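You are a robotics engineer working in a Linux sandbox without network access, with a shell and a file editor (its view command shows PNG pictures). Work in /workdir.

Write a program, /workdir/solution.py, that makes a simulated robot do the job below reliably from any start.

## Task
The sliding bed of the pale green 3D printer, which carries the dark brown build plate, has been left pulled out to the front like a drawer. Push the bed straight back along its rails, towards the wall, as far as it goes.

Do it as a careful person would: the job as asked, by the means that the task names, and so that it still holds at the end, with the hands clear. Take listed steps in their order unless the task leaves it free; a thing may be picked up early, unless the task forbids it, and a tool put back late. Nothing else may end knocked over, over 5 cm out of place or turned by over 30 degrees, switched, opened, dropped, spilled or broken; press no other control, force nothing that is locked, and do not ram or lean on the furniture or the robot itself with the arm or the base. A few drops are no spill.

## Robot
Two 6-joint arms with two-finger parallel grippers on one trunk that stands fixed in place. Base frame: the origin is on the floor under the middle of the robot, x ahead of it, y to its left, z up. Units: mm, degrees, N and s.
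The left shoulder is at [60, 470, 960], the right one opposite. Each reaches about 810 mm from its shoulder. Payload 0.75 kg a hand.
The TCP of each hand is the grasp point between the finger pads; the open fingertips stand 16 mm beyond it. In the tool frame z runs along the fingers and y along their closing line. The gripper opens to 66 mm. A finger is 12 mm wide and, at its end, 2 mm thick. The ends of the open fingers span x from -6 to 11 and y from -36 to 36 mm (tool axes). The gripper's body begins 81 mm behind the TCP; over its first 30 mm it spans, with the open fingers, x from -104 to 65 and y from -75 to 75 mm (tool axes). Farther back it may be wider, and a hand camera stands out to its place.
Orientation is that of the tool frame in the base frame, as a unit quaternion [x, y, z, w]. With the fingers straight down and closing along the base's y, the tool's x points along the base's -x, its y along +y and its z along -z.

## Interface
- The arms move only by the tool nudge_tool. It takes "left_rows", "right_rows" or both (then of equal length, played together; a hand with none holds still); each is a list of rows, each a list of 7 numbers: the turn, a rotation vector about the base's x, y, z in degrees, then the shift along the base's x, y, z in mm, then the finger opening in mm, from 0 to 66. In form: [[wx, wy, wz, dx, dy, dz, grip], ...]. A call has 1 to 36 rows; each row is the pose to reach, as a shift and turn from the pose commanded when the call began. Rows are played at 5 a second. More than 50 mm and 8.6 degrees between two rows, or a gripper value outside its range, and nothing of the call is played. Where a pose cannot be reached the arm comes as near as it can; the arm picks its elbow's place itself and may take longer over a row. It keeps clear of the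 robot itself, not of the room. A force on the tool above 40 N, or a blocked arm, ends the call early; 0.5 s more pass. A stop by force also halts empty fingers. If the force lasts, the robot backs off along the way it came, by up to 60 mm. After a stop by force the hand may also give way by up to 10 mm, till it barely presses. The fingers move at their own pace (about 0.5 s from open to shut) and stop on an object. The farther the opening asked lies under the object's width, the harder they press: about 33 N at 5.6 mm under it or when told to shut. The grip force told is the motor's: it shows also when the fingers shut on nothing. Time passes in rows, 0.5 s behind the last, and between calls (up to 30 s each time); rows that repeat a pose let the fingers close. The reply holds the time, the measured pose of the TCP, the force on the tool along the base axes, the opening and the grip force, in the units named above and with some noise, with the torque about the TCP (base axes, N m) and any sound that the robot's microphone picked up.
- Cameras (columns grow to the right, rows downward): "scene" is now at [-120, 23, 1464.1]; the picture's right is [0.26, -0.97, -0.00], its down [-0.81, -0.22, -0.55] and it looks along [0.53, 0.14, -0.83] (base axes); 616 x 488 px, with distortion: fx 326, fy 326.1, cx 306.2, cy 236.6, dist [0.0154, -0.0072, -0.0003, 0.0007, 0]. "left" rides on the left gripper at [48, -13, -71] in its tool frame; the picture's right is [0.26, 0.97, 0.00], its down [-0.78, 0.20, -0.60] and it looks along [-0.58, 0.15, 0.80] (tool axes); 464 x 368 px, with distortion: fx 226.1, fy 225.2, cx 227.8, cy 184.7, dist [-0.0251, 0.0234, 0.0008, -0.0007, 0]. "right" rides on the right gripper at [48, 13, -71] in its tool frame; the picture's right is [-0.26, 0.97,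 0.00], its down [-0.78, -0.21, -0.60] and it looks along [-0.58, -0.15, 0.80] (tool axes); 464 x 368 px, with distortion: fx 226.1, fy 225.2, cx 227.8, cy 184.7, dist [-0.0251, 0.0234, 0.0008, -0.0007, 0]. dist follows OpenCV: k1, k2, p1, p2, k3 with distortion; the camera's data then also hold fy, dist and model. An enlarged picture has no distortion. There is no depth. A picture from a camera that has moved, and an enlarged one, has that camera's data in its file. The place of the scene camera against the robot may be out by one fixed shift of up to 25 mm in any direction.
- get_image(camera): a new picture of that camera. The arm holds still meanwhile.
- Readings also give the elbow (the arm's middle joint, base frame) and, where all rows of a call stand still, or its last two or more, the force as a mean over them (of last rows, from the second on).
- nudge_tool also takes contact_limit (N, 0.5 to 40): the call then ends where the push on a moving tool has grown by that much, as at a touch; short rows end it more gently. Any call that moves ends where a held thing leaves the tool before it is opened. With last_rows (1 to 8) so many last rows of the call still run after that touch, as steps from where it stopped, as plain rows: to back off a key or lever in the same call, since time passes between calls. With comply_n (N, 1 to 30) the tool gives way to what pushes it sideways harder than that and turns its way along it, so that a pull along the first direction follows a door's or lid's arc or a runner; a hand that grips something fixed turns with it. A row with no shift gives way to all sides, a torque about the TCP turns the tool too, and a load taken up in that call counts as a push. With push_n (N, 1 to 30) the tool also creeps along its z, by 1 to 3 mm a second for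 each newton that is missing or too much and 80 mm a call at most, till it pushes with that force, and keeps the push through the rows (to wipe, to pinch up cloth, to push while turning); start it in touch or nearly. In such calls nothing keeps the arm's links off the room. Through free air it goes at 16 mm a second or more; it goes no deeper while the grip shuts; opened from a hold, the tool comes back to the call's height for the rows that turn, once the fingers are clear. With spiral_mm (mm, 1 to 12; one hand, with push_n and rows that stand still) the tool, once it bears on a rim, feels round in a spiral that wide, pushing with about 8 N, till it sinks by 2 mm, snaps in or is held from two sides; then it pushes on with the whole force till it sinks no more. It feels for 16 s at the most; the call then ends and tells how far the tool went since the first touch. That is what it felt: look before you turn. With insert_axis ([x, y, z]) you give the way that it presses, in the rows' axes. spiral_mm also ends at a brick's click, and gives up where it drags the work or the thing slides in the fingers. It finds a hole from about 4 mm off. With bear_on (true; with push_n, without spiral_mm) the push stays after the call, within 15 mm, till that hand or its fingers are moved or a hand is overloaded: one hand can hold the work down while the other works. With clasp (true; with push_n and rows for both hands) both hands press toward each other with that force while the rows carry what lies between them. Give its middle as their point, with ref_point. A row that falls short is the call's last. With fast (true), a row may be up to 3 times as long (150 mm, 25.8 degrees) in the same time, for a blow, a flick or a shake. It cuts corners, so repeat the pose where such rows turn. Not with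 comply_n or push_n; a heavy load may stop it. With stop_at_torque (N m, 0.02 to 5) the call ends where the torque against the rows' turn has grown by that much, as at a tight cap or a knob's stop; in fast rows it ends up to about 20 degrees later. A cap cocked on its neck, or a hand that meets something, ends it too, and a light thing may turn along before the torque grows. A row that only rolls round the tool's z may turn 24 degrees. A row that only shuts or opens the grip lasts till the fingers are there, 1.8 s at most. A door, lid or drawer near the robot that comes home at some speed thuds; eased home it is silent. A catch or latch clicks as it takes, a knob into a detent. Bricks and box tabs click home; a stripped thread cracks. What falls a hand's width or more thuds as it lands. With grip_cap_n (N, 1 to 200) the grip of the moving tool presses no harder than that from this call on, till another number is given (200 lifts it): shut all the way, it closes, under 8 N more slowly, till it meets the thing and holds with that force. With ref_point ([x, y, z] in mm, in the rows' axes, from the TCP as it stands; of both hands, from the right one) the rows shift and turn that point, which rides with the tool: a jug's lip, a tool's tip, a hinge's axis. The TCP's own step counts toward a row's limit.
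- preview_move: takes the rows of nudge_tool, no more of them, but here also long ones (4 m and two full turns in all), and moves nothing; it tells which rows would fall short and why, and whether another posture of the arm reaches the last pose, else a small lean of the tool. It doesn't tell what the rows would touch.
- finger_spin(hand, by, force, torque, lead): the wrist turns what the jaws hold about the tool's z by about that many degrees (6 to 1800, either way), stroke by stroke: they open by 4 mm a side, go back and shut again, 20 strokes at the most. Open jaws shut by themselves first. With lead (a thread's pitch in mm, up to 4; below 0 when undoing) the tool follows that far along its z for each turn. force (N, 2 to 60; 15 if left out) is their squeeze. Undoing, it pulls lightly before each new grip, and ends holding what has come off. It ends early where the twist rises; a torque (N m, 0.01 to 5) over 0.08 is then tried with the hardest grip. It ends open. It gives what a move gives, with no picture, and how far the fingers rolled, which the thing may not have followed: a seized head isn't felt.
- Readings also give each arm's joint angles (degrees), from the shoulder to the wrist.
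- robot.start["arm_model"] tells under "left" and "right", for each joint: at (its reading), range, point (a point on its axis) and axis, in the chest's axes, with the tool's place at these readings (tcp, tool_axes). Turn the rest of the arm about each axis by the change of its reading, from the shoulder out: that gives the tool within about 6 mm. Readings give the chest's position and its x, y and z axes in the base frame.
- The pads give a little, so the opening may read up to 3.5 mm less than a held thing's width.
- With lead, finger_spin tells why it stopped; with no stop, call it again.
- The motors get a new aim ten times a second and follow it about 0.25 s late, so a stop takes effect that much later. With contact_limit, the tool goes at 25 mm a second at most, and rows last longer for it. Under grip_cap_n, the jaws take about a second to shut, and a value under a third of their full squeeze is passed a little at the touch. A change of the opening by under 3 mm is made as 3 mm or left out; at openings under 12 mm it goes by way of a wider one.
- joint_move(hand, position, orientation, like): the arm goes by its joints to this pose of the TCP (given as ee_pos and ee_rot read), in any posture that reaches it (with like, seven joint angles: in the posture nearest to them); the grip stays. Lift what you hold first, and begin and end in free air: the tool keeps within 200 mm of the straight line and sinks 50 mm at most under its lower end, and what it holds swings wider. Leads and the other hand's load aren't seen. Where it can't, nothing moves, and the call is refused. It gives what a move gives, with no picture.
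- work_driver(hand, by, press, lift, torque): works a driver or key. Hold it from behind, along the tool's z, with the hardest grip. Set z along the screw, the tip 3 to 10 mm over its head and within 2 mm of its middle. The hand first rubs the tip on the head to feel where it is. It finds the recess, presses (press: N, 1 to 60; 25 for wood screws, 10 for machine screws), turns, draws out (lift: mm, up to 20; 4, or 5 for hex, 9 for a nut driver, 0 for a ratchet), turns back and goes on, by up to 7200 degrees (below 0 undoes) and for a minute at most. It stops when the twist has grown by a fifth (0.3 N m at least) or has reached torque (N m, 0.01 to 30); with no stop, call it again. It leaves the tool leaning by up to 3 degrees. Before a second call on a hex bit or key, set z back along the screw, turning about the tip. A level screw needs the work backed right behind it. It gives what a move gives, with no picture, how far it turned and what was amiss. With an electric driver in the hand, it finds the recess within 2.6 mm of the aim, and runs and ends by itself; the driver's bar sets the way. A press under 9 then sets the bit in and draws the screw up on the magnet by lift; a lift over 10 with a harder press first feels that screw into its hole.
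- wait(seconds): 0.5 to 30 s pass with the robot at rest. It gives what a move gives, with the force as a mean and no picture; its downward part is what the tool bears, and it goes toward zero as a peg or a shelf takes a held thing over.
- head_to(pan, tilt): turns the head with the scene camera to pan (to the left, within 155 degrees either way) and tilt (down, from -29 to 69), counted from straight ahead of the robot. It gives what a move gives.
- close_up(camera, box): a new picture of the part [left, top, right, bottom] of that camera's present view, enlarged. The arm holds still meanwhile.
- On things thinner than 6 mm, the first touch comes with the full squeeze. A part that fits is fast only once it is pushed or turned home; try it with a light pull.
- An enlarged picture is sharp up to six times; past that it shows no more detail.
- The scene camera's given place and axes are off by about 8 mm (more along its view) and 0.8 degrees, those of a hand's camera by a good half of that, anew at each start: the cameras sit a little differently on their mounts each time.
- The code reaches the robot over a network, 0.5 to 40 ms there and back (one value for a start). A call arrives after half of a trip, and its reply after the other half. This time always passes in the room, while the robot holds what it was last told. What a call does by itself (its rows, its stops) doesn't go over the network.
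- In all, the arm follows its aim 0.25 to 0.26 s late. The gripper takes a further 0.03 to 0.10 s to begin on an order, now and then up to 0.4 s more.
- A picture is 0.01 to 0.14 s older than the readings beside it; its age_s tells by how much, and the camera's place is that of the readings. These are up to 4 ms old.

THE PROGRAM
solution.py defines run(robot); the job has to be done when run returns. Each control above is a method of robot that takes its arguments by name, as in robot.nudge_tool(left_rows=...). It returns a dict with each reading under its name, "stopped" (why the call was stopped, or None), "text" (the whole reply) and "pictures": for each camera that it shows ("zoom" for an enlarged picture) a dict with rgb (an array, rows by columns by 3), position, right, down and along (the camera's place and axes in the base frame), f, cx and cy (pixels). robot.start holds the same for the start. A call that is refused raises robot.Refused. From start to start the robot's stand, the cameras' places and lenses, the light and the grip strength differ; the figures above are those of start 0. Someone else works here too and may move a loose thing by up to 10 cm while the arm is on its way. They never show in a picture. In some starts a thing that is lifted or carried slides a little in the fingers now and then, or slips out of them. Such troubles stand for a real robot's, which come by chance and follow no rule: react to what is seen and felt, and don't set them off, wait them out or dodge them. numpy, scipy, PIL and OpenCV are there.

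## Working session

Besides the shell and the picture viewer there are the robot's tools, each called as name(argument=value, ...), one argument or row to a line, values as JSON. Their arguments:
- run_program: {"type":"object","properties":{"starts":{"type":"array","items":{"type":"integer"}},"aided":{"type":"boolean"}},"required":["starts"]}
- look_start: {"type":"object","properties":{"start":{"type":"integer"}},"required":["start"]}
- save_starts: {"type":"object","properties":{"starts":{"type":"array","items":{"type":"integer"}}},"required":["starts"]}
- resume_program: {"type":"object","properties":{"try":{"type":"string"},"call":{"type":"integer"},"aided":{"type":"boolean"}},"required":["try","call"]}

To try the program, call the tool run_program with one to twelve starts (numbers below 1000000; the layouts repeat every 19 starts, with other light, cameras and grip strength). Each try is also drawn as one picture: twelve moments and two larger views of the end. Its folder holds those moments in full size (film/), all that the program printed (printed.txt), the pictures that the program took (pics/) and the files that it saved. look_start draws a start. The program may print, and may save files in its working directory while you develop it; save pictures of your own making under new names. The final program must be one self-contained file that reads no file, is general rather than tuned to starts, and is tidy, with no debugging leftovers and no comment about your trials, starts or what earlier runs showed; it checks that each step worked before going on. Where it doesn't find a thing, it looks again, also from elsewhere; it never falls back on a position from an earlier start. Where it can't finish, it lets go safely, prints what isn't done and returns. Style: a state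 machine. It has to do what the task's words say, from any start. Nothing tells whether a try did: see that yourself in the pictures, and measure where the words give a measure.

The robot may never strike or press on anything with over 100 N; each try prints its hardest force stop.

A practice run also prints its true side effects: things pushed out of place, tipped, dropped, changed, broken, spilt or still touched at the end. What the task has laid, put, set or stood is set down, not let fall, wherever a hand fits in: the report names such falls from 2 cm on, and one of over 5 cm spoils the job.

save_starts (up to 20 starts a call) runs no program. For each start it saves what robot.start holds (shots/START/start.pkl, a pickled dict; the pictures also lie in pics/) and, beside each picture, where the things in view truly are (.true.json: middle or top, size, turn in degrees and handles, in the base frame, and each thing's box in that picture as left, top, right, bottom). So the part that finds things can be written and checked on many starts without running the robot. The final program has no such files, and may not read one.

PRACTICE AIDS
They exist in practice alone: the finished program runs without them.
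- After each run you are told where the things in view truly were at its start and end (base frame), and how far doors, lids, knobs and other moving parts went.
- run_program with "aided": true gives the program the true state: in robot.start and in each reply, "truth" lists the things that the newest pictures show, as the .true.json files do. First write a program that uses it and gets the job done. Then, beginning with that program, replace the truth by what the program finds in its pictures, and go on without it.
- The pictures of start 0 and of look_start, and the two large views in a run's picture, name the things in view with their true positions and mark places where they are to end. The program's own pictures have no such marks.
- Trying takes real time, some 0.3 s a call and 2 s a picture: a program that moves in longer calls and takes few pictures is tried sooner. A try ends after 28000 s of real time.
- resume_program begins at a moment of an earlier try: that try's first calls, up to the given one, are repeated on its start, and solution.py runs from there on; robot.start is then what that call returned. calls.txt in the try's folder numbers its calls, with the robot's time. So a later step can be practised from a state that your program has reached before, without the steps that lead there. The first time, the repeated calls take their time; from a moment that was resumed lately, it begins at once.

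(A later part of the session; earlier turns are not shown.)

run_program(
  starts=[1013,4997,5003,5016,5022,4998,5001,4999],
)

```text
start 1013: the program ran to its end; ended at 70 s after 68 calls; force stops 0; side effects: none; picture: runs/021_start1013/film.png
truly, at the start (base frame, mm): printer bed middle [365.0, 106.0, 836.0], slid to -50.0 (shut -50.0, open 160.0); dryer tube middle [386.0, -179.0, 1184.0]; filament spool middle [385.0, -266.0, 951.0], turned -90.0 degrees; left feeder spindle middle [440.0, -231.0, 1184.0], turned to -0.0 degrees (shut 0.0, open 360.0); printer park key middle [250.0, -113.0, 845.0], slid to -0.0 (shut 0.0, open 2.0); print head middle [508.0, 51.0, 1120.0], slid to -0.0 (shut -180.0, open 75.0); printer heat key middle [250.0, -93.0, 845.0], slid to -0.0 (shut 0.0, open 2.0); dryer tube middle [493.0, -203.0, 1195.0]; printer model key middle [250.0, -73.0, 845.0], slid to -0.0 (shut 0.0, open 2.0); printer print key middle [250.0, -53.0, 845.0], slid to -0.0 (shut 0.0, open 2.0); printer gantry middle [549.0, 95.0, 1085.0], slid to 200.0 (shut 0.0, open 210.0); textured build plate middle [358.0, 105.0, 845.0], turned -90.0 degrees; outer left roller middle [446.0, -214.0, 860.0], turned to -0.6 degrees (shut 0.0, open 360.0); filament feeder middle [441.0, -297.0, 1222.0], turned -90.0 degrees; dryer door middle [331.0, -393.0, 958.0], turned to 0.0 degrees (shut 0.0, open 92.0); feed tube middle [427.0, -112.0, 1287.0]
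truly, at the end (base frame, mm): printer bed middle [575.0, 106.0, 836.0], slid to 160.0 (shut -50.0, open 160.0); dryer door middle [331.0, -393.0, 958.0], turned to 0.0 degrees (shut 0.0, open 92.0); filament spool middle [385.0, -266.0, 951.0], turned -90.0 degrees; printer park key middle [250.0, -113.0, 845.0], slid to -0.0 (shut 0.0, open 2.0); dryer tube middle [386.0, -179.0, 1184.0]; printer heat key middle [250.0, -93.0, 845.0], slid to -0.0 (shut 0.0, open 2.0); printer model key middle [250.0, -73.0, 845.0], slid to -0.0 (shut 0.0, open 2.0); left unload key middle [352.0, -262.0, 1299.0], slid to -0.0 (shut 0.0, open 2.0); printer print key middle [250.0, -53.0, 845.0], slid to -0.0 (shut 0.0, open 2.0); dryer run key middle [323.0, -315.0, 816.0], slid to -0.0 (shut 0.0, open 2.0); right unload key middle [352.0, -333.0, 1299.0], slid to -0.0 (shut 0.0, open 2.0); dryer tube middle [383.0, -438.0, 1169.0]; dryer plus key middle [323.0, -337.0, 816.0], slid to -0.0 (shut 0.0, open 2.0); left feeder spindle middle [440.0, -231.0, 1184.0], turned to 0.0 degrees (shut 0.0, open 360.0); dryer minus key middle [323.0, -359.0, 816.0], slid to -0.0 (shut 0.0, open 2.0); left feed key middle [352.0, -262.0, 1325.0], slid to -0.0 (shut 0.0, open 2.0)
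truly, parts that move: printer bed slides from -50 (shut) to 160 (open) mm: -50 at the start, -50 to 160 on the way, 160 at the end; left feeder spindle turns from 0 (shut) to 360 (open) degrees: -0 at the start, -0 to -0 on the way, 0 at the end; printer park key slides from 0 (shut) to 2 (open) mm: -0 at the start, -0 to -0 on the way, -0 at the end; print head slides from -180 (shut) to 75 (open) mm: -0 at the start, -0 to -0 on the way, -0 at the end; printer heat key slides from 0 (shut) to 2 (open) mm: -0 at the start, -0 to -0 on the way, -0 at the end; printer model key slides from 0 (shut) to 2 (open) mm: -0 at the start, -0 to -0 on the way, -0 at the end; printer print key slides from 0 (shut) to 2 (open) mm: -0 at the start, -0 to -0 on the way, -0 at the end; printer gantry slides from 0 (shut) to 210 (open) mm: 200 at the start, 200 to 200 on the way, 200 at the end
Done: the bed went 210 mm back to its end stop, and the hands are clear.

start 4997: the program ran to its end; ended at 73 s after 73 calls; force stops 0; side effects: none; picture: runs/021_start4997/film.png
truly, at the start (base frame, mm): printer bed middle [365.0, 106.0, 836.0], slid to -50.0 (shut -50.0, open 160.0); dryer tube middle [385.0, -160.0, 1184.0]; filament spool middle [385.0, -266.0, 951.0], turned -90.0 degrees; left feeder spindle middle [438.0, -216.0, 1184.0], turned to 0.0 degrees (shut 0.0, open 360.0); printer park key middle [250.0, -112.0, 845.0], slid to -0.0 (shut 0.0, open 2.0); printer heat key middle [250.0, -92.0, 845.0], slid to -0.0 (shut 0.0, open 2.0); printer model key middle [250.0, -72.0, 845.0], slid to -0.0 (shut 0.0, open 2.0); print head middle [508.0, 51.0, 1120.0], slid to -0.0 (shut -180.0, open 75.0); printer print key middle [250.0, -52.0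, 845.0], slid to -0.0 (shut 0.0, open 2.0); textured build plate middle [358.0, 105.0, 845.0], turned -90.0 degrees; printer gantry middle [549.0, 95.0, 1085.0], slid to 200.0 (shut 0.0, open 210.0); dryer tube middle [493.0, -198.0, 1195.0]; left unload key middle [345.0, -230.0, 1299.0], slid to -0.0 (shut 0.0, open 2.0); filament feeder middle [427.0, -281.0, 1222.0], turned -100.0 degrees; feed tube middle [427.0, -105.0, 1286.0]; outer left roller middle [446.0, -214.0, 860.0], turned to -0.6 degrees (shut 0.0, open 360.0)
truly, at the end (base frame, mm): printer bed middle [575.0, 106.0, 836.0], slid to 160.0 (shut -50.0, open 160.0); dryer door middle [331.0, -392.0, 958.0], turned to 0.0 degrees (shut 0.0, open 92.0); filament spool middle [385.0, -266.0, 951.0], turned -90.0 degrees; printer park key middle [250.0, -112.0, 845.0], slid to -0.0 (shut 0.0, open 2.0); dryer tube middle [388.0, -161.0, 1181.0]; right unload key middle [333.0, -300.0, 1299.0], slid to -0.0 (shut 0.0, open 2.0); printer heat key middle [250.0, -92.0, 845.0], slid to -0.0 (shut 0.0, open 2.0); dryer tube middle [377.0, -429.0, 1171.0]; right feeder spindle middle [414.0, -346.0, 1184.0], turned to 0.0 degrees (shut 0.0, open 360.0); left unload key middle [345.0, -230.0, 1299.0], slid to -0.0 (shut 0.0, open 2.0); printer model key middle [250.0, -72.0, 845.0], slid to -0.0 (shut 0.0, open 2.0); dryer run key middle [323.0, -315.0, 816.0], slid to -0.0 (shut 0.0, open 2.0); dryer plus key middle [323.0, -337.0, 816.0], slid to -0.0 (shut 0.0, open 2.0); right feed key middle [333.0, -300.0, 1325.0], slid to -0.0 (shut 0.0, open 2.0); left feeder spindle middle [438.0, -216.0, 1184.0], turned to 0.0 degrees (shut 0.0, open 360.0); dryer minus key middle [323.0, -359.0, 816.0], slid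 to -0.0 (shut 0.0, open 2.0)
truly, parts that move: printer bed slides from -50 (shut) to 160 (open) mm: -50 at the start, -50 to 160 on the way, 160 at the end; left feeder spindle turns from 0 (shut) to 360 (open) degrees: 0 at the start, 0 to 0 on the way, 0 at the end; printer park key slides from 0 (shut) to 2 (open) mm: -0 at the start, -0 to -0 on the way, -0 at the end; printer heat key slides from 0 (shut) to 2 (open) mm: -0 at the start, -0 to -0 on the way, -0 at the end; printer model key slides from 0 (shut) to 2 (open) mm: -0 at the start, -0 to -0 on the way, -0 at the end; print head slides from -180 (shut) to 75 (open) mm: -0 at the start, -0 to -0 on the way, -0 at the end; printer print key slides from 0 (shut) to 2 (open) mm: -0 at the start, -0 to -0 on the way, -0 at the end; printer gantry slides from 0 (shut) to 210 (open) mm: 200 at the start, 200 to 200 on the way, 200 at the end
Done: the bed went 210 mm back to its end stop, and the hands are clear.

start 5003: the program ran to its end; ended at 64 s after 60 calls; force stops 0; side effects: none; picture: runs/021_start5003/film.png
truly, at the start (base frame, mm): printer bed middle [365.0, 106.0, 836.0], slid to -50.0 (shut -50.0, open 160.0); printer park key middle [250.0, -113.0, 845.0], slid to -0.0 (shut 0.0, open 2.0); printer heat key middle [250.0, -93.0, 845.0], slid to -0.0 (shut 0.0, open 2.0); printer model key middle [250.0, -73.0, 845.0], slid to -0.0 (shut 0.0, open 2.0); printer print key middle [250.0, -53.0, 845.0], slid to -0.0 (shut 0.0, open 2.0); textured build plate middle [358.0, 105.0, 845.0], turned -90.0 degrees; filament offcut middle [250.0, -26.0, 819.0], turned -85.0 degrees; filament spool middle [385.0, -266.0, 951.0], turned -90.0 degrees; dryer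 tube middle [387.0, -179.0, 1184.0]; print head middle [508.0, 51.0, 1120.0], slid to -0.0 (shut -180.0, open 75.0); printer gantry middle [549.0, 95.0, 1085.0], slid to 200.0 (shut 0.0, open 210.0); outer left roller middle [446.0, -214.0, 860.0], turned to -0.6 degrees (shut 0.0, open 360.0); printer power switch middle [420.0, -48.0, 794.0], turned to 14.0 degrees (shut -14.0, open 14.0); small zip bag middle [407.0, -111.0, 765.0], turned -90.0 degrees; left feeder spindle middle [440.0, -231.0, 1184.0], turned to -0.0 degrees (shut 0.0, open 360.0); dryer run key middle [323.0, -315.0, 816.0], slid to -0.0 (shut 0.0, open 2.0)
truly, at the end (base frame, mm): printer bed middle [575.0, 106.0, 836.0], slid to 160.0 (shut -50.0, open 160.0); dryer door middle [331.0, -393.0, 958.0], turned to 0.0 degrees (shut 0.0, open 92.0); filament spool middle [385.0, -266.0, 951.0], turned -90.0 degrees; printer park key middle [250.0, -113.0, 845.0], slid to -0.0 (shut 0.0, open 2.0); dryer tube middle [387.0, -179.0, 1184.0]; printer heat key middle [250.0, -93.0, 845.0], slid to -0.0 (shut 0.0, open 2.0); printer model key middle [250.0, -73.0, 845.0], slid to -0.0 (shut 0.0, open 2.0); left unload key middle [352.0, -262.0, 1299.0], slid to -0.0 (shut 0.0, open 2.0); printer print key middle [250.0, -53.0, 845.0], slid to -0.0 (shut 0.0, open 2.0); dryer run key middle [323.0, -315.0, 816.0], slid to -0.0 (shut 0.0, open 2.0); dryer plus key middle [323.0, -337.0, 816.0], slid to -0.0 (shut 0.0, open 2.0); right unload key middle [352.0, -333.0, 1299.0], slid to -0.0 (shut 0.0, open 2.0); dryer tube middle [383.0, -438.0, 1169.0]; dryer minus key middle [323.0, -359.0, 816.0], slid to -0.0 (shut 0.0, open 2.0); left feeder spindle middle [440.0, -231.0, 1184.0], turned to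 -0.0 degrees (shut 0.0, open 360.0); left feed key middle [352.0, -262.0, 1325.0], slid to -0.0 (shut 0.0, open 2.0)
truly, parts that move: printer bed slides from -50 (shut) to 160 (open) mm: -50 at the start, -50 to 160 on the way, 160 at the end; printer park key slides from 0 (shut) to 2 (open) mm: -0 at the start, -0 to -0 on the way, -0 at the end; printer heat key slides from 0 (shut) to 2 (open) mm: -0 at the start, -0 to -0 on the way, -0 at the end; printer model key slides from 0 (shut) to 2 (open) mm: -0 at the start, -0 to -0 on the way, -0 at the end; printer print key slides from 0 (shut) to 2 (open) mm: -0 at the start, -0 to -0 on the way, -0 at the end; print head slides from -180 (shut) to 75 (open) mm: -0 at the start, -0 to -0 on the way, -0 at the end; printer gantry slides from 0 (shut) to 210 (open) mm: 200 at the start, 200 to 200 on the way, 200 at the end; outer left roller turns from 0 (shut) to 360 (open) degrees: -0.6 at the start, -0.6 to -0.6 on the way, -0.6 at the end
Done: the bed went 210 mm back to its end stop, and the hands are clear.

start 5016: the program ran to its end; ended at 68 s after 64 calls; force stops 0; side effects: none; picture: runs/021_start5016/film.png
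truly, at the start (base frame, mm): printer bed middle [365.0, 106.0, 836.0], slid to -50.0 (shut -50.0, open 160.0); dryer tube middle [393.0, -153.0, 1186.0]; textured build plate middle [358.0, 105.0, 845.0], turned -90.0 degrees; filament spool middle [385.0, -266.0, 951.0], turned -90.0 degrees; printer gantry middle [549.0, 95.0, 1085.0], slid to 200.0 (shut 0.0, open 210.0); print head middle [508.0, 51.0, 1120.0], slid to -0.0 (shut -180.0, open 75.0); printer park key middle [250.0, -112.0, 845.0], slid to -0.0 (shut 0.0, open 2.0); printer heat key middle [250.0, -92.0, 845.0], slid to -0.0 (shut 0.0, open 2.0); printer model key middle [250.0, -72.0, 845.0], slid to -0.0 (shut 0.0, open 2.0); printer print key middle [250.0, -52.0, 845.0], slid to -0.0 (shut 0.0, open 2.0); dryer tube middle [495.0, -196.0, 1195.0]; left unload key middle [347.0, -216.0, 1299.0], slid to -0.0 (shut 0.0, open 2.0); filament feeder middle [424.0, -274.0, 1222.0], turned -105.0 degrees; feed tube middle [428.0, -102.0, 1285.0]; purge curl middle [480.0, 288.0, 782.0], turned -162.0 degrees; right feeder spindle middle [406.0, -337.0, 1184.0], turned to 0.0 degrees (shut 0.0, open 360.0)
truly, at the end (base frame, mm): printer bed middle [575.0, 106.0, 836.0], slid to 160.0 (shut -50.0, open 160.0); dryer door middle [331.0, -392.0, 958.0], turned to 0.0 degrees (shut 0.0, open 92.0); filament spool middle [385.0, -266.0, 951.0], turned -90.0 degrees; printer park key middle [250.0, -112.0, 845.0], slid to -0.0 (shut 0.0, open 2.0); right unload key middle [328.0, -285.0, 1299.0], slid to -0.0 (shut 0.0, open 2.0); dryer tube middle [390.0, -154.0, 1180.0]; right feeder spindle middle [406.0, -337.0, 1184.0], turned to 0.0 degrees (shut 0.0, open 360.0); printer heat key middle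 [250.0, -92.0, 845.0], slid to -0.0 (shut 0.0, open 2.0); dryer tube middle [377.0, -424.0, 1172.0]; left unload key middle [347.0, -216.0, 1299.0], slid to -0.0 (shut 0.0, open 2.0); printer model key middle [250.0, -72.0, 845.0], slid to -0.0 (shut 0.0, open 2.0); dryer run key middle [323.0, -315.0, 816.0], slid to -0.0 (shut 0.0, open 2.0); right feed key middle [328.0, -285.0, 1325.0], slid to -0.0 (shut 0.0, open 2.0); dryer plus key middle [323.0, -337.0, 816.0], slid to -0.0 (shut 0.0, open 2.0); dryer minus key middle [323.0, -359.0, 816.0], slid to -0.0 (shut 0.0, open 2.0); filament feeder middle [424.0, -274.0, 1222.0], turned -105.0 degrees
truly, parts that move: printer bed slides from -50 (shut) to 160 (open) mm: -50 at the start, -50 to 160 on the way, 160 at the end; printer gantry slides from 0 (shut) to 210 (open) mm: 200 at the start, 200 to 200 on the way, 200 at the end; print head slides from -180 (shut) to 75 (open) mm: -0 at the start, -0 to -0 on the way, -0 at the end; printer park key slides from 0 (shut) to 2 (open) mm: -0 at the start, -0 to -0 on the way, -0 at the end; printer heat key slides from 0 (shut) to 2 (open) mm: -0 at the start, -0 to -0 on the way, -0 at the end; printer model key slides from 0 (shut) to 2 (open) mm: -0 at the start, -0 to -0 on the way, -0 at the end; printer print key slides from 0 (shut) to 2 (open) mm: -0 at the start, -0 to -0 on the way, -0 at the end; left unload key slides from 0 (shut) to 2 (open) mm: -0 at the start, -0 to -0 on the way, -0 at the end
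Done: the bed went 210 mm back to its end stop, and the hands are clear.

start 5022: the program ran to its end; ended at 68 s after 64 calls; force stops 0; side effects: none; picture: runs/021_start5022/film.png
truly, at the start (base frame, mm): printer bed middle [365.0, 106.0, 836.0], slid to -50.0 (shut -50.0, open 160.0); dryer tube middle [393.0, -177.0, 1184.0]; printer park key middle [250.0, -113.0, 845.0], slid to -0.0 (shut 0.0, open 2.0); filament spool middle [385.0, -266.0, 951.0], turned -90.0 degrees; printer heat key middle [250.0, -93.0, 845.0], slid to -0.0 (shut 0.0, open 2.0); printer model key middle [250.0, -73.0, 845.0], slid to -0.0 (shut 0.0, open 2.0); textured build plate middle [358.0, 105.0, 845.0], turned -90.0 degrees; printer print key middle [250.0, -53.0, 845.0], slid to -0.0 (shut 0.0, open 2.0); printer gantry middle [549.0, 95.0, 1085.0], slid to 200.0 (shut 0.0, open 210.0); print head middle [508.0, 51.0, 1120.0], slid to -0.0 (shut -180.0, open 75.0); filament offcut middle [250.0, -26.0, 819.0], turned -85.0 degrees; outer left roller middle [446.0, -214.0, 860.0], turned to -0.6 degrees (shut 0.0, open 360.0); dryer tube middle [494.0, -203.0, 1195.0]; purge curl middle [480.0, 288.0, 782.0], turned -162.0 degrees; feed tube middle [428.0, -113.0, 1287.0]; purge curl middle [481.0, 308.0, 782.0], turned -162.0 degrees
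truly, at the end (base frame, mm): printer bed middle [575.0, 106.0, 836.0], slid to 160.0 (shut -50.0, open 160.0); dryer door middle [331.0, -393.0, 958.0], turned to 0.0 degrees (shut 0.0, open 92.0); filament spool middle [385.0, -266.0, 951.0], turned -90.0 degrees; printer park key middle [250.0, -113.0, 845.0], slid to -0.0 (shut 0.0, open 2.0); dryer tube middle [387.0, -178.0, 1184.0]; printer heat key middle [250.0, -93.0, 845.0], slid to -0.0 (shut 0.0, open 2.0); printer model key middle [250.0, -73.0, 845.0], slid to -0.0 (shut 0.0, open 2.0); left unload key middle [352.0, -260.0, 1299.0], slid to -0.0 (shut 0.0, open 2.0); dryer run key middle [323.0, -315.0, 816.0], slid to -0.0 (shut 0.0, open 2.0); printer print key middle [250.0, -53.0, 845.0], slid to -0.0 (shut 0.0, open 2.0); right unload key middle [351.0, -331.0, 1299.0], slid to -0.0 (shut 0.0, open 2.0); dryer tube middle [383.0, -438.0, 1169.0]; dryer plus key middle [323.0, -337.0, 816.0], slid to -0.0 (shut 0.0, open 2.0); dryer minus key middle [323.0, -359.0, 816.0], slid to -0.0 (shut 0.0, open 2.0); left feeder spindle middle [441.0, -231.0, 1184.0], turned to 0.0 degrees (shut 0.0, open 360.0); left feed key middle [352.0, -260.0, 1325.0], slid to -0.0 (shut 0.0, open 2.0)
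truly, parts that move: printer bed slides from -50 (shut) to 160 (open) mm: -50 at the start, -50 to 160 on the way, 160 at the end; printer park key slides from 0 (shut) to 2 (open) mm: -0 at the start, -0 to -0 on the way, -0 at the end; printer heat key slides from 0 (shut) to 2 (open) mm: -0 at the start, -0 to -0 on the way, -0 at the end; printer model key slides from 0 (shut) to 2 (open) mm: -0 at the start, -0 to -0 on the way, -0 at the end; printer print key slides from 0 (shut) to 2 (open) mm: -0 at the start, -0 to -0 on the way, -0 at the end; printer gantry slides from 0 (shut) to 210 (open) mm: 200 at the start, 200 to 200 on the way, 200 at the end; print head slides from -180 (shut) to 75 (open) mm: -0 at the start, -0 to -0 on the way, -0 at the end; outer left roller turns from 0 (shut) to 360 (open) degrees: -0.6 at the start, -0.6 to -0.6 on the way, -0.6 at the end
Done: the bed went 211 mm back to its end stop, and the hands are clear.

start 4998: the program ran to its end; ended at 69 s after 68 calls; force stops 0; side effects: none; picture: runs/021_start4998/film.png
truly, at the start (base frame, mm): printer bed middle [365.0, 56.0, 836.0], slid to -50.0 (shut -50.0, open 160.0); dryer tube middle [392.0, -227.0, 1189.0]; filament spool middle [385.0, -316.0, 951.0], turned -90.0 degrees; left feeder spindle middle [440.0, -281.0, 1184.0], turned to -0.0 degrees (shut 0.0, open 360.0); textured build plate middle [358.0, 55.0, 845.0], turned -90.0 degrees; print head middle [508.0, 1.0, 1120.0], slid to -0.0 (shut -180.0, open 75.0); printer gantry middle [549.0, 45.0, 1085.0], slid to 200.0 (shut 0.0, open 210.0); dryer tube middle [493.0, -253.0, 1195.0]; printer park key middle [250.0, -163.0, 845.0], slid to -0.0 (shut 0.0, open 2.0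); printer heat key middle [250.0, -143.0, 845.0], slid to -0.0 (shut 0.0, open 2.0); filament feeder middle [441.0, -347.0, 1222.0], turned -90.0 degrees; left unload key middle [352.0, -311.0, 1299.0], slid to -0.0 (shut 0.0, open 2.0); feed tube middle [427.0, -162.0, 1287.0]; printer model key middle [250.0, -123.0, 845.0], slid to -0.0 (shut 0.0, open 2.0); printer print key middle [250.0, -103.0, 845.0], slid to -0.0 (shut 0.0, open 2.0); dryer door middle [331.0, -443.0, 958.0], turned to 0.0 degrees (shut 0.0, open 92.0)
truly, at the end (base frame, mm): printer bed middle [575.0, 56.0, 836.0], slid to 160.0 (shut -50.0, open 160.0); printer park key middle [250.0, -163.0, 845.0], slid to -0.0 (shut 0.0, open 2.0); printer heat key middle [250.0, -143.0, 845.0], slid to -0.0 (shut 0.0, open 2.0); dryer tube middle [387.0, -229.0, 1184.0]; filament spool middle [385.0, -316.0, 951.0], turned -90.0 degrees; printer model key middle [250.0, -123.0, 845.0], slid to -0.0 (shut 0.0, open 2.0); dryer door middle [331.0, -443.0, 958.0], turned to 0.0 degrees (shut 0.0, open 92.0); printer print key middle [250.0, -103.0, 845.0], slid to -0.0 (shut 0.0, open 2.0); left unload key middle [352.0, -311.0, 1299.0], slid to -0.0 (shut 0.0, open 2.0); left feeder spindle middle [440.0, -281.0, 1184.0], turned to -0.0 degrees (shut 0.0, open 360.0); dryer run key middle [323.0, -365.0, 816.0], slid to -0.0 (shut 0.0, open 2.0); dryer plus key middle [323.0, -387.0, 816.0], slid to -0.0 (shut 0.0, open 2.0); right unload key middle [352.0, -382.0, 1299.0], slid to -0.0 (shut 0.0, open 2.0); left feed key middle [352.0, -311.0, 1325.0], slid to -0.0 (shut 0.0, open 2.0); dryer minus key middle [323.0, -409.0, 816.0], slid to -0.0 (shut 0.0, open 2.0); dryer tube middle [383.0, -488.0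, 1169.0]
truly, parts that move: printer bed slides from -50 (shut) to 160 (open) mm: -50 at the start, -50 to 160 on the way, 160 at the end; left feeder spindle turns from 0 (shut) to 360 (open) degrees: -0 at the start, -0 to -0 on the way, -0 at the end; print head slides from -180 (shut) to 75 (open) mm: -0 at the start, -0 to -0 on the way, -0 at the end; printer gantry slides from 0 (shut) to 210 (open) mm: 200 at the start, 200 to 200 on the way, 200 at the end; printer park key slides from 0 (shut) to 2 (open) mm: -0 at the start, -0 to -0 on the way, -0 at the end; printer heat key slides from 0 (shut) to 2 (open) mm: -0 at the start, -0 to -0 on the way, -0 at the end; left unload key slides from 0 (shut) to 2 (open) mm: -0 at the start, -0 to -0 on the way, -0 at the end; printer model key slides from 0 (shut) to 2 (open) mm: -0 at the start, -0 to -0 on the way, -0 at the end
Done: the bed went 212 mm back to its end stop, and the hands are clear.

start 5001: the program ran to its end; ended at 77 s after 79 calls; force stops 0; side effects: none; picture: runs/021_start5001/film.png
truly, at the start (base frame, mm): printer bed middle [365.0, 56.0, 836.0], slid to -50.0 (shut -50.0, open 160.0); dryer tube middle [394.0, -216.0, 1190.0]; filament spool middle [385.0, -316.0, 951.0], turned -90.0 degrees; left feeder spindle middle [441.0, -272.0, 1184.0], turned to 0.0 degrees (shut 0.0, open 360.0); textured build plate middle [358.0, 55.0, 845.0], turned -90.0 degrees; dryer tube middle [495.0, -250.0, 1195.0]; filament feeder middle [433.0, -338.0, 1222.0], turned -98.0 degrees; print head middle [508.0, 1.0, 1120.0], slid to -0.0 (shut -180.0, open 75.0); printer park key middle [250.0, -163.0, 845.0], slid to -0.0 (shut 0.0, open 2.0); printer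 heat key middle [250.0, -143.0, 845.0], slid to -0.0 (shut 0.0, open 2.0); feed tube middle [428.0, -158.0, 1287.0]; printer model key middle [250.0, -123.0, 845.0], slid to -0.0 (shut 0.0, open 2.0); printer print key middle [250.0, -103.0, 845.0], slid to -0.0 (shut 0.0, open 2.0); outer left roller middle [446.0, -264.0, 860.0], turned to -0.6 degrees (shut 0.0, open 360.0); dryer door middle [331.0, -443.0, 958.0], turned to 0.0 degrees (shut 0.0, open 92.0); printer gantry middle [549.0, 45.0, 1085.0], slid to 200.0 (shut 0.0, open 210.0)
truly, at the end (base frame, mm): printer bed middle [575.0, 56.0, 836.0], slid to 160.0 (shut -50.0, open 160.0); printer park key middle [250.0, -163.0, 845.0], slid to -0.0 (shut 0.0, open 2.0); printer heat key middle [250.0, -143.0, 845.0], slid to -0.0 (shut 0.0, open 2.0); filament spool middle [385.0, -316.0, 951.0], turned -90.0 degrees; dryer tube middle [388.0, -217.0, 1182.0]; dryer door middle [331.0, -443.0, 958.0], turned to 0.0 degrees (shut 0.0, open 92.0); printer model key middle [250.0, -123.0, 845.0], slid to -0.0 (shut 0.0, open 2.0); printer print key middle [250.0, -103.0, 845.0], slid to -0.0 (shut 0.0, open 2.0); left unload key middle [349.0, -291.0, 1299.0], slid to -0.0 (shut 0.0, open 2.0); right unload key middle [340.0, -361.0, 1299.0], slid to -0.0 (shut 0.0, open 2.0); left feeder spindle middle [441.0, -272.0, 1184.0], turned to 0.0 degrees (shut 0.0, open 360.0); dryer run key middle [323.0, -365.0, 816.0], slid to -0.0 (shut 0.0, open 2.0); left feed key middle [349.0, -291.0, 1325.0], slid to -0.0 (shut 0.0, open 2.0); dryer plus key middle [323.0, -387.0, 816.0], slid to -0.0 (shut 0.0, open 2.0); right feeder spindle middle [423.0, -403.0, 1184.0], turned to 0.0 degrees (shut 0.0, open 360.0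); dryer tube middle [380.0, -482.0, 1170.0]
truly, parts that move: printer bed slides from -50 (shut) to 160 (open) mm: -50 at the start, -50 to 160 on the way, 160 at the end; left feeder spindle turns from 0 (shut) to 360 (open) degrees: 0 at the start, 0 to 0 on the way, 0 at the end; print head slides from -180 (shut) to 75 (open) mm: -0 at the start, -0 to -0 on the way, -0 at the end; printer park key slides from 0 (shut) to 2 (open) mm: -0 at the start, -0 to -0 on the way, -0 at the end; printer heat key slides from 0 (shut) to 2 (open) mm: -0 at the start, -0 to -0 on the way, -0 at the end; printer model key slides from 0 (shut) to 2 (open) mm: -0 at the start, -0 to -0 on the way, -0 at the end; printer print key slides from 0 (shut) to 2 (open) mm: -0 at the start, -0 to -0 on the way, -0 at the end; outer left roller turns from 0 (shut) to 360 (open) degrees: -0.6 at the start, -0.6 to -0.6 on the way, -0.6 at the end
Done: the bed went 210 mm back to its end stop, and the hands are clear.

start 4999: the program ran to its end; ended at 70 s after 69 calls; force stops 0; side effects: none; picture: runs/021_start4999/film.png
truly, at the start (base frame, mm): printer bed middle [415.0, 106.0, 836.0], slid to -50.0 (shut -50.0, open 160.0); textured build plate middle [408.0, 105.0, 845.0], turned -90.0 degrees; dryer tube middle [439.0, -178.0, 1184.0]; filament spool middle [435.0, -266.0, 951.0], turned -90.0 degrees; printer park key middle [300.0, -113.0, 845.0], slid to -0.0 (shut 0.0, open 2.0); printer heat key middle [300.0, -93.0, 845.0], slid to -0.0 (shut 0.0, open 2.0); printer model key middle [300.0, -73.0, 845.0], slid to -0.0 (shut 0.0, open 2.0); printer print key middle [300.0, -53.0, 845.0], slid to -0.0 (shut 0.0, open 2.0); left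 feeder spindle middle [490.0, -231.0, 1184.0], turned to 0.0 degrees (shut 0.0, open 360.0); outer left roller middle [496.0, -214.0, 860.0], turned to -0.6 degrees (shut 0.0, open 360.0); dryer tube middle [543.0, -203.0, 1195.0]; print head middle [558.0, 51.0, 1120.0], slid to -0.0 (shut -180.0, open 75.0); dryer door middle [381.0, -393.0, 958.0], turned to 0.0 degrees (shut 0.0, open 92.0); feed tube middle [477.0, -112.0, 1287.0]; printer gantry middle [599.0, 95.0, 1085.0], slid to 200.0 (shut 0.0, open 210.0); filament feeder middle [491.0, -297.0, 1222.0], turned -90.0 degrees
truly, at the end (base frame, mm): printer bed middle [625.0, 106.0, 836.0], slid to 160.0 (shut -50.0, open 160.0); dryer door middle [381.0, -393.0, 958.0], turned to 0.0 degrees (shut 0.0, open 92.0); printer park key middle [300.0, -113.0, 845.0], slid to -0.0 (shut 0.0, open 2.0); printer heat key middle [300.0, -93.0, 845.0], slid to -0.0 (shut 0.0, open 2.0); filament spool middle [435.0, -266.0, 951.0], turned -90.0 degrees; printer model key middle [300.0, -73.0, 845.0], slid to -0.0 (shut 0.0, open 2.0); dryer tube middle [437.0, -179.0, 1184.0]; printer print key middle [300.0, -53.0, 845.0], slid to -0.0 (shut 0.0, open 2.0); left unload key middle [402.0, -262.0, 1299.0], slid to -0.0 (shut 0.0, open 2.0); dryer run key middle [373.0, -315.0, 816.0], slid to -0.0 (shut 0.0, open 2.0); dryer plus key middle [373.0, -337.0, 816.0], slid to -0.0 (shut 0.0, open 2.0); right unload key middle [402.0, -333.0, 1299.0], slid to -0.0 (shut 0.0, open 2.0); dryer minus key middle [373.0, -359.0, 816.0], slid to -0.0 (shut 0.0, open 2.0); dryer tube middle [433.0, -438.0, 1169.0]; left feed key middle [402.0, -262.0, 1325.0], slid to -0.0 (shut 0.0, open 2.0); dryer stop key middle [373.0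, -381.0, 816.0], slid to -0.0 (shut 0.0, open 2.0)
truly, parts that move: printer bed slides from -50 (shut) to 160 (open) mm: -50 at the start, -50 to 160 on the way, 160 at the end; printer park key slides from 0 (shut) to 2 (open) mm: -0 at the start, -0 to -0 on the way, -0 at the end; printer heat key slides from 0 (shut) to 2 (open) mm: -0 at the start, -0 to -0 on the way, -0 at the end; printer model key slides from 0 (shut) to 2 (open) mm: -0 at the start, -0 to -0 on the way, -0 at the end; printer print key slides from 0 (shut) to 2 (open) mm: -0 at the start, -0 to -0 on the way, -0 at the end; left feeder spindle turns from 0 (shut) to 360 (open) degrees: 0 at the start, 0 to 0 on the way, 0 at the end; outer left roller turns from 0 (shut) to 360 (open) degrees: -0.6 at the start, -0.6 to -0.6 on the way, -0.6 at the end; print head slides from -180 (shut) to 75 (open) mm: -0 at the start, -0 to -0 on the way, -0 at the end
Done: the bed went 211 mm back to its end stop, and the hands are clear.
```

```bash
cd /workdir && cmp solution.py v3_clean.py && echo same && ls runs | tail -9 && cat runs/021_start*/printed.txt && grep -nE "print\(|open\(|truth|np\.save|imwrite|pickle" solution.py; python3 -c "
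for n in range(7000,7022): print(n, n%19, end=' | ')"
```

```text
same
020_start3870
021_start1013
021_start4997
021_start4998
021_start4999
021_start5001
021_start5003
021_start5016
021_start5022
Done: the bed went 210 mm back to its end stop, and the hands are clear.
Done: the bed went 210 mm back to its end stop, and the hands are clear.
Done: the bed went 212 mm back to its end stop, and the hands are clear.
Done: the bed went 211 mm back to its end stop, and the hands are clear.
Done: the bed went 210 mm back to its end stop, and the hands are clear.
Done: the bed went 210 mm back to its end stop, and the hands are clear.
Done: the bed went 210 mm back to its end stop, and the hands are clear.
Done: the bed went 211 mm back to its end stop, and the hands are clear.
325:                print(f"{state.name}: {trouble}")
487:            print(f"Done: the bed went {self.travel:.0f} mm back to its end stop, and the hands are clear.")
489:            print(f"The bed stopped twice at {self.travel:.0f} mm of its {STROKE:.0f} mm stroke. "
501:                print(f"Not done: the {hand.side} hand could not be taken clear.")
502:        print(f"Not done: the bed was not confirmed at its rear end stop ({self.setbacks[-1]}).")
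7000 8 | 7001 9 | 7002 10 | 7003 11 | 7004 12 | 7005 13 | 7006 14 | 7007 15 | 7008 16 | 7009 17 | 7010 18 | 7011 0 | 7012 1 | 7013 2 | 7014 3 | 7015 4 | 7016 5 | 7017 6 | 7018 7 | 7019 8 | 7020 9 | 7021 10 | 
```

View /workdir/runs/021_start1013/film.png

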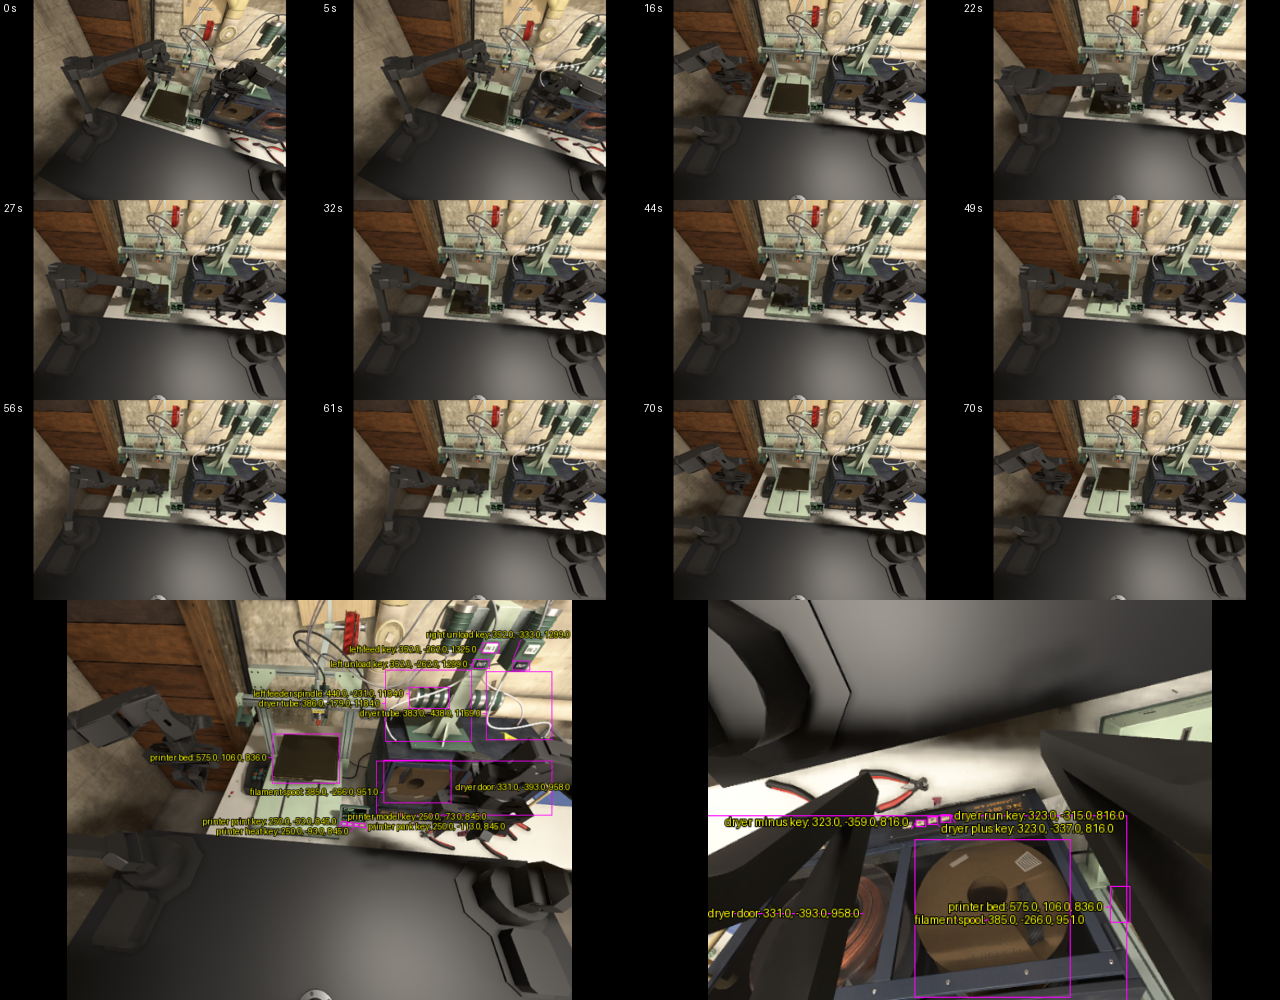

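run_program(
  starts=[7000,7001,7002,7003,7004,7005,7006,7008,7009,7011,7013,7017],
)

```text
start 7000: the program ran to its end; ended at 70 s after 69 calls; force stops 0; side effects: none; picture: runs/022_start7000/film.png
truly, at the start (base frame, mm): printer bed middle [415.0, 106.0, 836.0], slid to -50.0 (shut -50.0, open 160.0); printer park key middle [300.0, -112.0, 845.0], slid to -0.0 (shut 0.0, open 2.0); printer heat key middle [300.0, -92.0, 845.0], slid to -0.0 (shut 0.0, open 2.0); printer model key middle [300.0, -72.0, 845.0], slid to -0.0 (shut 0.0, open 2.0); printer print key middle [300.0, -52.0, 845.0], slid to -0.0 (shut 0.0, open 2.0); filament spool middle [435.0, -266.0, 951.0], turned -90.0 degrees; filament offcut middle [300.0, -26.0, 819.0], turned -85.0 degrees; dryer tube middle [437.0, -179.0, 1184.0]; textured build plate middle [408.0, 105.0, 845.0], turned -90.0 degrees; outer left roller middle [496.0, -214.0, 860.0], turned to -0.6 degrees (shut 0.0, open 360.0); dryer run key middle [373.0, -315.0, 816.0], slid to -0.0 (shut 0.0, open 2.0); filament spool middle [543.0, -266.0, 951.0], turned -90.0 degrees; dryer door middle [381.0, -392.0, 958.0], turned to 0.0 degrees (shut 0.0, open 92.0); left feeder spindle middle [490.0, -231.0, 1184.0], turned to -0.0 degrees (shut 0.0, open 360.0); printer power switch middle [470.0, -47.0, 794.0], turned to 14.0 degrees (shut -14.0, open 14.0); print head middle [558.0, 51.0, 1120.0], slid to -0.0 (shut -180.0, open 75.0)
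truly, at the end (base frame, mm): printer bed middle [625.0, 106.0, 836.0], slid to 160.0 (shut -50.0, open 160.0); dryer door middle [381.0, -392.0, 958.0], turned to 0.0 degrees (shut 0.0, open 92.0); printer park key middle [300.0, -112.0, 845.0], slid to -0.0 (shut 0.0, open 2.0); printer heat key middle [300.0, -92.0, 845.0], slid to -0.0 (shut 0.0, open 2.0); filament spool middle [435.0, -266.0, 951.0], turned -90.0 degrees; printer model key middle [300.0, -72.0, 845.0], slid to -0.0 (shut 0.0, open 2.0); dryer tube middle [437.0, -179.0, 1184.0]; printer print key middle [300.0, -52.0, 845.0], slid to -0.0 (shut 0.0, open 2.0); left unload key middle [402.0, -262.0, 1299.0], slid to -0.0 (shut 0.0, open 2.0); dryer run key middle [373.0, -315.0, 816.0], slid to -0.0 (shut 0.0, open 2.0); dryer plus key middle [373.0, -337.0, 816.0], slid to -0.0 (shut 0.0, open 2.0); right unload key middle [402.0, -333.0, 1299.0], slid to -0.0 (shut 0.0, open 2.0); dryer minus key middle [373.0, -359.0, 816.0], slid to -0.0 (shut 0.0, open 2.0); dryer tube middle [434.0, -438.0, 1169.0]; dryer stop key middle [373.0, -381.0, 816.0], slid to -0.0 (shut 0.0, open 2.0); left feed key middle [402.0, -262.0, 1325.0], slid to -0.0 (shut 0.0, open 2.0)
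truly, parts that move: printer bed slides from -50 (shut) to 160 (open) mm: -50 at the start, -50 to 160 on the way, 160 at the end; printer park key slides from 0 (shut) to 2 (open) mm: -0 at the start, -0 to -0 on the way, -0 at the end; printer heat key slides from 0 (shut) to 2 (open) mm: -0 at the start, -0 to -0 on the way, -0 at the end; printer model key slides from 0 (shut) to 2 (open) mm: -0 at the start, -0 to -0 on the way, -0 at the end; printer print key slides from 0 (shut) to 2 (open) mm: -0 at the start, -0 to -0 on the way, -0 at the end; outer left roller turns from 0 (shut) to 360 (open) degrees: -0.6 at the start, -0.6 to -0.6 on the way, -0.6 at the end; dryer run key slides from 0 (shut) to 2 (open) mm: -0 at the start, -0 to -0 on the way, -0 at the end; dryer door turns from 0 (shut) to 92 (open) degrees: 0 at the start, 0 to 0 on the way, 0 at the end
Done: the bed went 211 mm back to its end stop, and the hands are clear.

start 7001: the program ran to its end; ended at 71 s after 68 calls; force stops 0; side effects: none; picture: runs/022_start7001/film.png
truly, at the start (base frame, mm): printer bed middle [365.0, 56.0, 836.0], slid to -50.0 (shut -50.0, open 160.0); dryer tube middle [404.0, -206.0, 1185.0]; textured build plate middle [358.0, 55.0, 845.0], turned -90.0 degrees; filament spool middle [385.0, -316.0, 951.0], turned -90.0 degrees; print head middle [508.0, 1.0, 1120.0], slid to -0.0 (shut -180.0, open 75.0); printer gantry middle [549.0, 45.0, 1085.0], slid to 200.0 (shut 0.0, open 210.0); dryer tube middle [497.0, -248.0, 1195.0]; printer park key middle [250.0, -163.0, 845.0], slid to -0.0 (shut 0.0, open 2.0); printer heat key middle [250.0, -143.0, 845.0], slid to -0.0 (shut 0.0, open 2.0); filament feeder middle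 [426.0, -327.0, 1222.0], turned -106.0 degrees; printer model key middle [250.0, -123.0, 845.0], slid to -0.0 (shut 0.0, open 2.0); feed tube middle [430.0, -154.0, 1285.0]; printer print key middle [250.0, -103.0, 845.0], slid to -0.0 (shut 0.0, open 2.0); left unload key middle [350.0, -267.0, 1299.0], slid to -0.0 (shut 0.0, open 2.0); right feeder spindle middle [406.0, -390.0, 1184.0], turned to -0.0 degrees (shut 0.0, open 360.0); outer left roller middle [446.0, -264.0, 860.0], turned to -0.6 degrees (shut 0.0, open 360.0)
truly, at the end (base frame, mm): printer bed middle [575.0, 56.0, 836.0], slid to 160.0 (shut -50.0, open 160.0); printer park key middle [250.0, -163.0, 845.0], slid to -0.0 (shut 0.0, open 2.0); printer heat key middle [250.0, -143.0, 845.0], slid to -0.0 (shut 0.0, open 2.0); filament spool middle [385.0, -316.0, 951.0], turned -90.0 degrees; printer model key middle [250.0, -123.0, 845.0], slid to -0.0 (shut 0.0, open 2.0); dryer tube middle [392.0, -205.0, 1180.0]; dryer door middle [331.0, -443.0, 958.0], turned to 0.0 degrees (shut 0.0, open 92.0); printer print key middle [250.0, -103.0, 845.0], slid to -0.0 (shut 0.0, open 2.0); right unload key middle [330.0, -335.0, 1299.0], slid to -0.0 (shut 0.0, open 2.0); left unload key middle [350.0, -267.0, 1299.0], slid to -0.0 (shut 0.0, open 2.0); right feeder spindle middle [406.0, -390.0, 1184.0], turned to 0.0 degrees (shut 0.0, open 360.0); dryer run key middle [323.0, -365.0, 816.0], slid to -0.0 (shut 0.0, open 2.0); right feed key middle [330.0, -335.0, 1325.0], slid to -0.0 (shut 0.0, open 2.0); left feeder spindle middle [443.0, -263.0, 1184.0], turned to 0.0 degrees (shut 0.0, open 360.0); left feed key middle [350.0, -267.0, 1325.0], slid to -0.0 (shut 0.0, open 2.0); dryer plus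 key middle [323.0, -387.0, 816.0], slid to -0.0 (shut 0.0, open 2.0)
truly, parts that move: printer bed slides from -50 (shut) to 160 (open) mm: -50 at the start, -50 to 160 on the way, 160 at the end; print head slides from -180 (shut) to 75 (open) mm: -0 at the start, -0 to -0 on the way, -0 at the end; printer gantry slides from 0 (shut) to 210 (open) mm: 200 at the start, 200 to 200 on the way, 200 at the end; printer park key slides from 0 (shut) to 2 (open) mm: -0 at the start, -0 to -0 on the way, -0 at the end; printer heat key slides from 0 (shut) to 2 (open) mm: -0 at the start, -0 to -0 on the way, -0 at the end; printer model key slides from 0 (shut) to 2 (open) mm: -0 at the start, -0 to -0 on the way, -0 at the end; printer print key slides from 0 (shut) to 2 (open) mm: -0 at the start, -0 to -0 on the way, -0 at the end; left unload key slides from 0 (shut) to 2 (open) mm: -0 at the start, -0 to -0 on the way, -0 at the end
Done: the bed went 217 mm back to its end stop, and the hands are clear.

start 7002: the program ran to its end; ended at 66 s after 64 calls; force stops 0; side effects: none; picture: runs/022_start7002/film.png
truly, at the start (base frame, mm): printer bed middle [415.0, 106.0, 836.0], slid to -50.0 (shut -50.0, open 160.0); dryer tube middle [437.0, -179.0, 1184.0]; printer park key middle [300.0, -113.0, 845.0], slid to -0.0 (shut 0.0, open 2.0); printer heat key middle [300.0, -93.0, 845.0], slid to -0.0 (shut 0.0, open 2.0); printer model key middle [300.0, -73.0, 845.0], slid to -0.0 (shut 0.0, open 2.0); printer print key middle [300.0, -53.0, 845.0], slid to -0.0 (shut 0.0, open 2.0); filament spool middle [435.0, -266.0, 951.0], turned -90.0 degrees; textured build plate middle [408.0, 105.0, 845.0], turned -90.0 degrees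; print head middle [558.0, 51.0, 1120.0], slid to -0.0 (shut -180.0, open 75.0); left unload key middle [402.0, -262.0, 1299.0], slid to -0.0 (shut 0.0, open 2.0); feed tube middle [477.0, -112.0, 1287.0]; printer gantry middle [599.0, 95.0, 1085.0], slid to 200.0 (shut 0.0, open 210.0); left feed key middle [402.0, -262.0, 1325.0], slid to -0.0 (shut 0.0, open 2.0); dryer tube middle [543.0, -203.0, 1195.0]; feed tube middle [489.0, -31.0, 1296.0]; filament feeder middle [491.0, -297.0, 1222.0], turned -90.0 degrees
truly, at the end (base frame, mm): printer bed middle [625.0, 106.0, 836.0], slid to 160.0 (shut -50.0, open 160.0); dryer door middle [381.0, -393.0, 958.0], turned to 0.0 degrees (shut 0.0, open 92.0); printer park key middle [300.0, -113.0, 845.0], slid to -0.0 (shut 0.0, open 2.0); printer heat key middle [300.0, -93.0, 845.0], slid to -0.0 (shut 0.0, open 2.0); filament spool middle [435.0, -266.0, 951.0], turned -90.0 degrees; dryer tube middle [437.0, -179.0, 1184.0]; printer model key middle [300.0, -73.0, 845.0], slid to -0.0 (shut 0.0, open 2.0); printer print key middle [300.0, -53.0, 845.0], slid to -0.0 (shut 0.0, open 2.0); left unload key middle [402.0, -262.0, 1299.0], slid to -0.0 (shut 0.0, open 2.0); dryer run key middle [373.0, -315.0, 816.0], slid to -0.0 (shut 0.0, open 2.0); dryer plus key middle [373.0, -337.0, 816.0], slid to -0.0 (shut 0.0, open 2.0); right unload key middle [402.0, -333.0, 1299.0], slid to -0.0 (shut 0.0, open 2.0); dryer tube middle [433.0, -438.0, 1169.0]; dryer minus key middle [373.0, -359.0, 816.0], slid to -0.0 (shut 0.0, open 2.0); dryer stop key middle [373.0, -381.0, 816.0], slid to -0.0 (shut 0.0, open 2.0); end nippers handle middle [300.0, -396.0, 766.0], turned to -0.0 degrees (shut 0.0, open 28.0)
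truly, parts that move: printer bed slides from -50 (shut) to 160 (open) mm: -50 at the start, -50 to 160 on the way, 160 at the end; printer park key slides from 0 (shut) to 2 (open) mm: -0 at the start, -0 to -0 on the way, -0 at the end; printer heat key slides from 0 (shut) to 2 (open) mm: -0 at the start, -0 to -0 on the way, -0 at the end; printer model key slides from 0 (shut) to 2 (open) mm: -0 at the start, -0 to -0 on the way, -0 at the end; printer print key slides from 0 (shut) to 2 (open) mm: -0 at the start, -0 to -0 on the way, -0 at the end; print head slides from -180 (shut) to 75 (open) mm: -0 at the start, -0 to -0 on the way, -0 at the end; left unload key slides from 0 (shut) to 2 (open) mm: -0 at the start, -0 to -0 on the way, -0 at the end; printer gantry slides from 0 (shut) to 210 (open) mm: 200 at the start, 200 to 200 on the way, 200 at the end
Done: the bed went 211 mm back to its end stop, and the hands are clear.

start 7003: the simulator could not run this start; take another

start 7004: the program ran to its end; ended at 67 s after 62 calls; force stops 0; side effects: none; picture: runs/022_start7004/film.png
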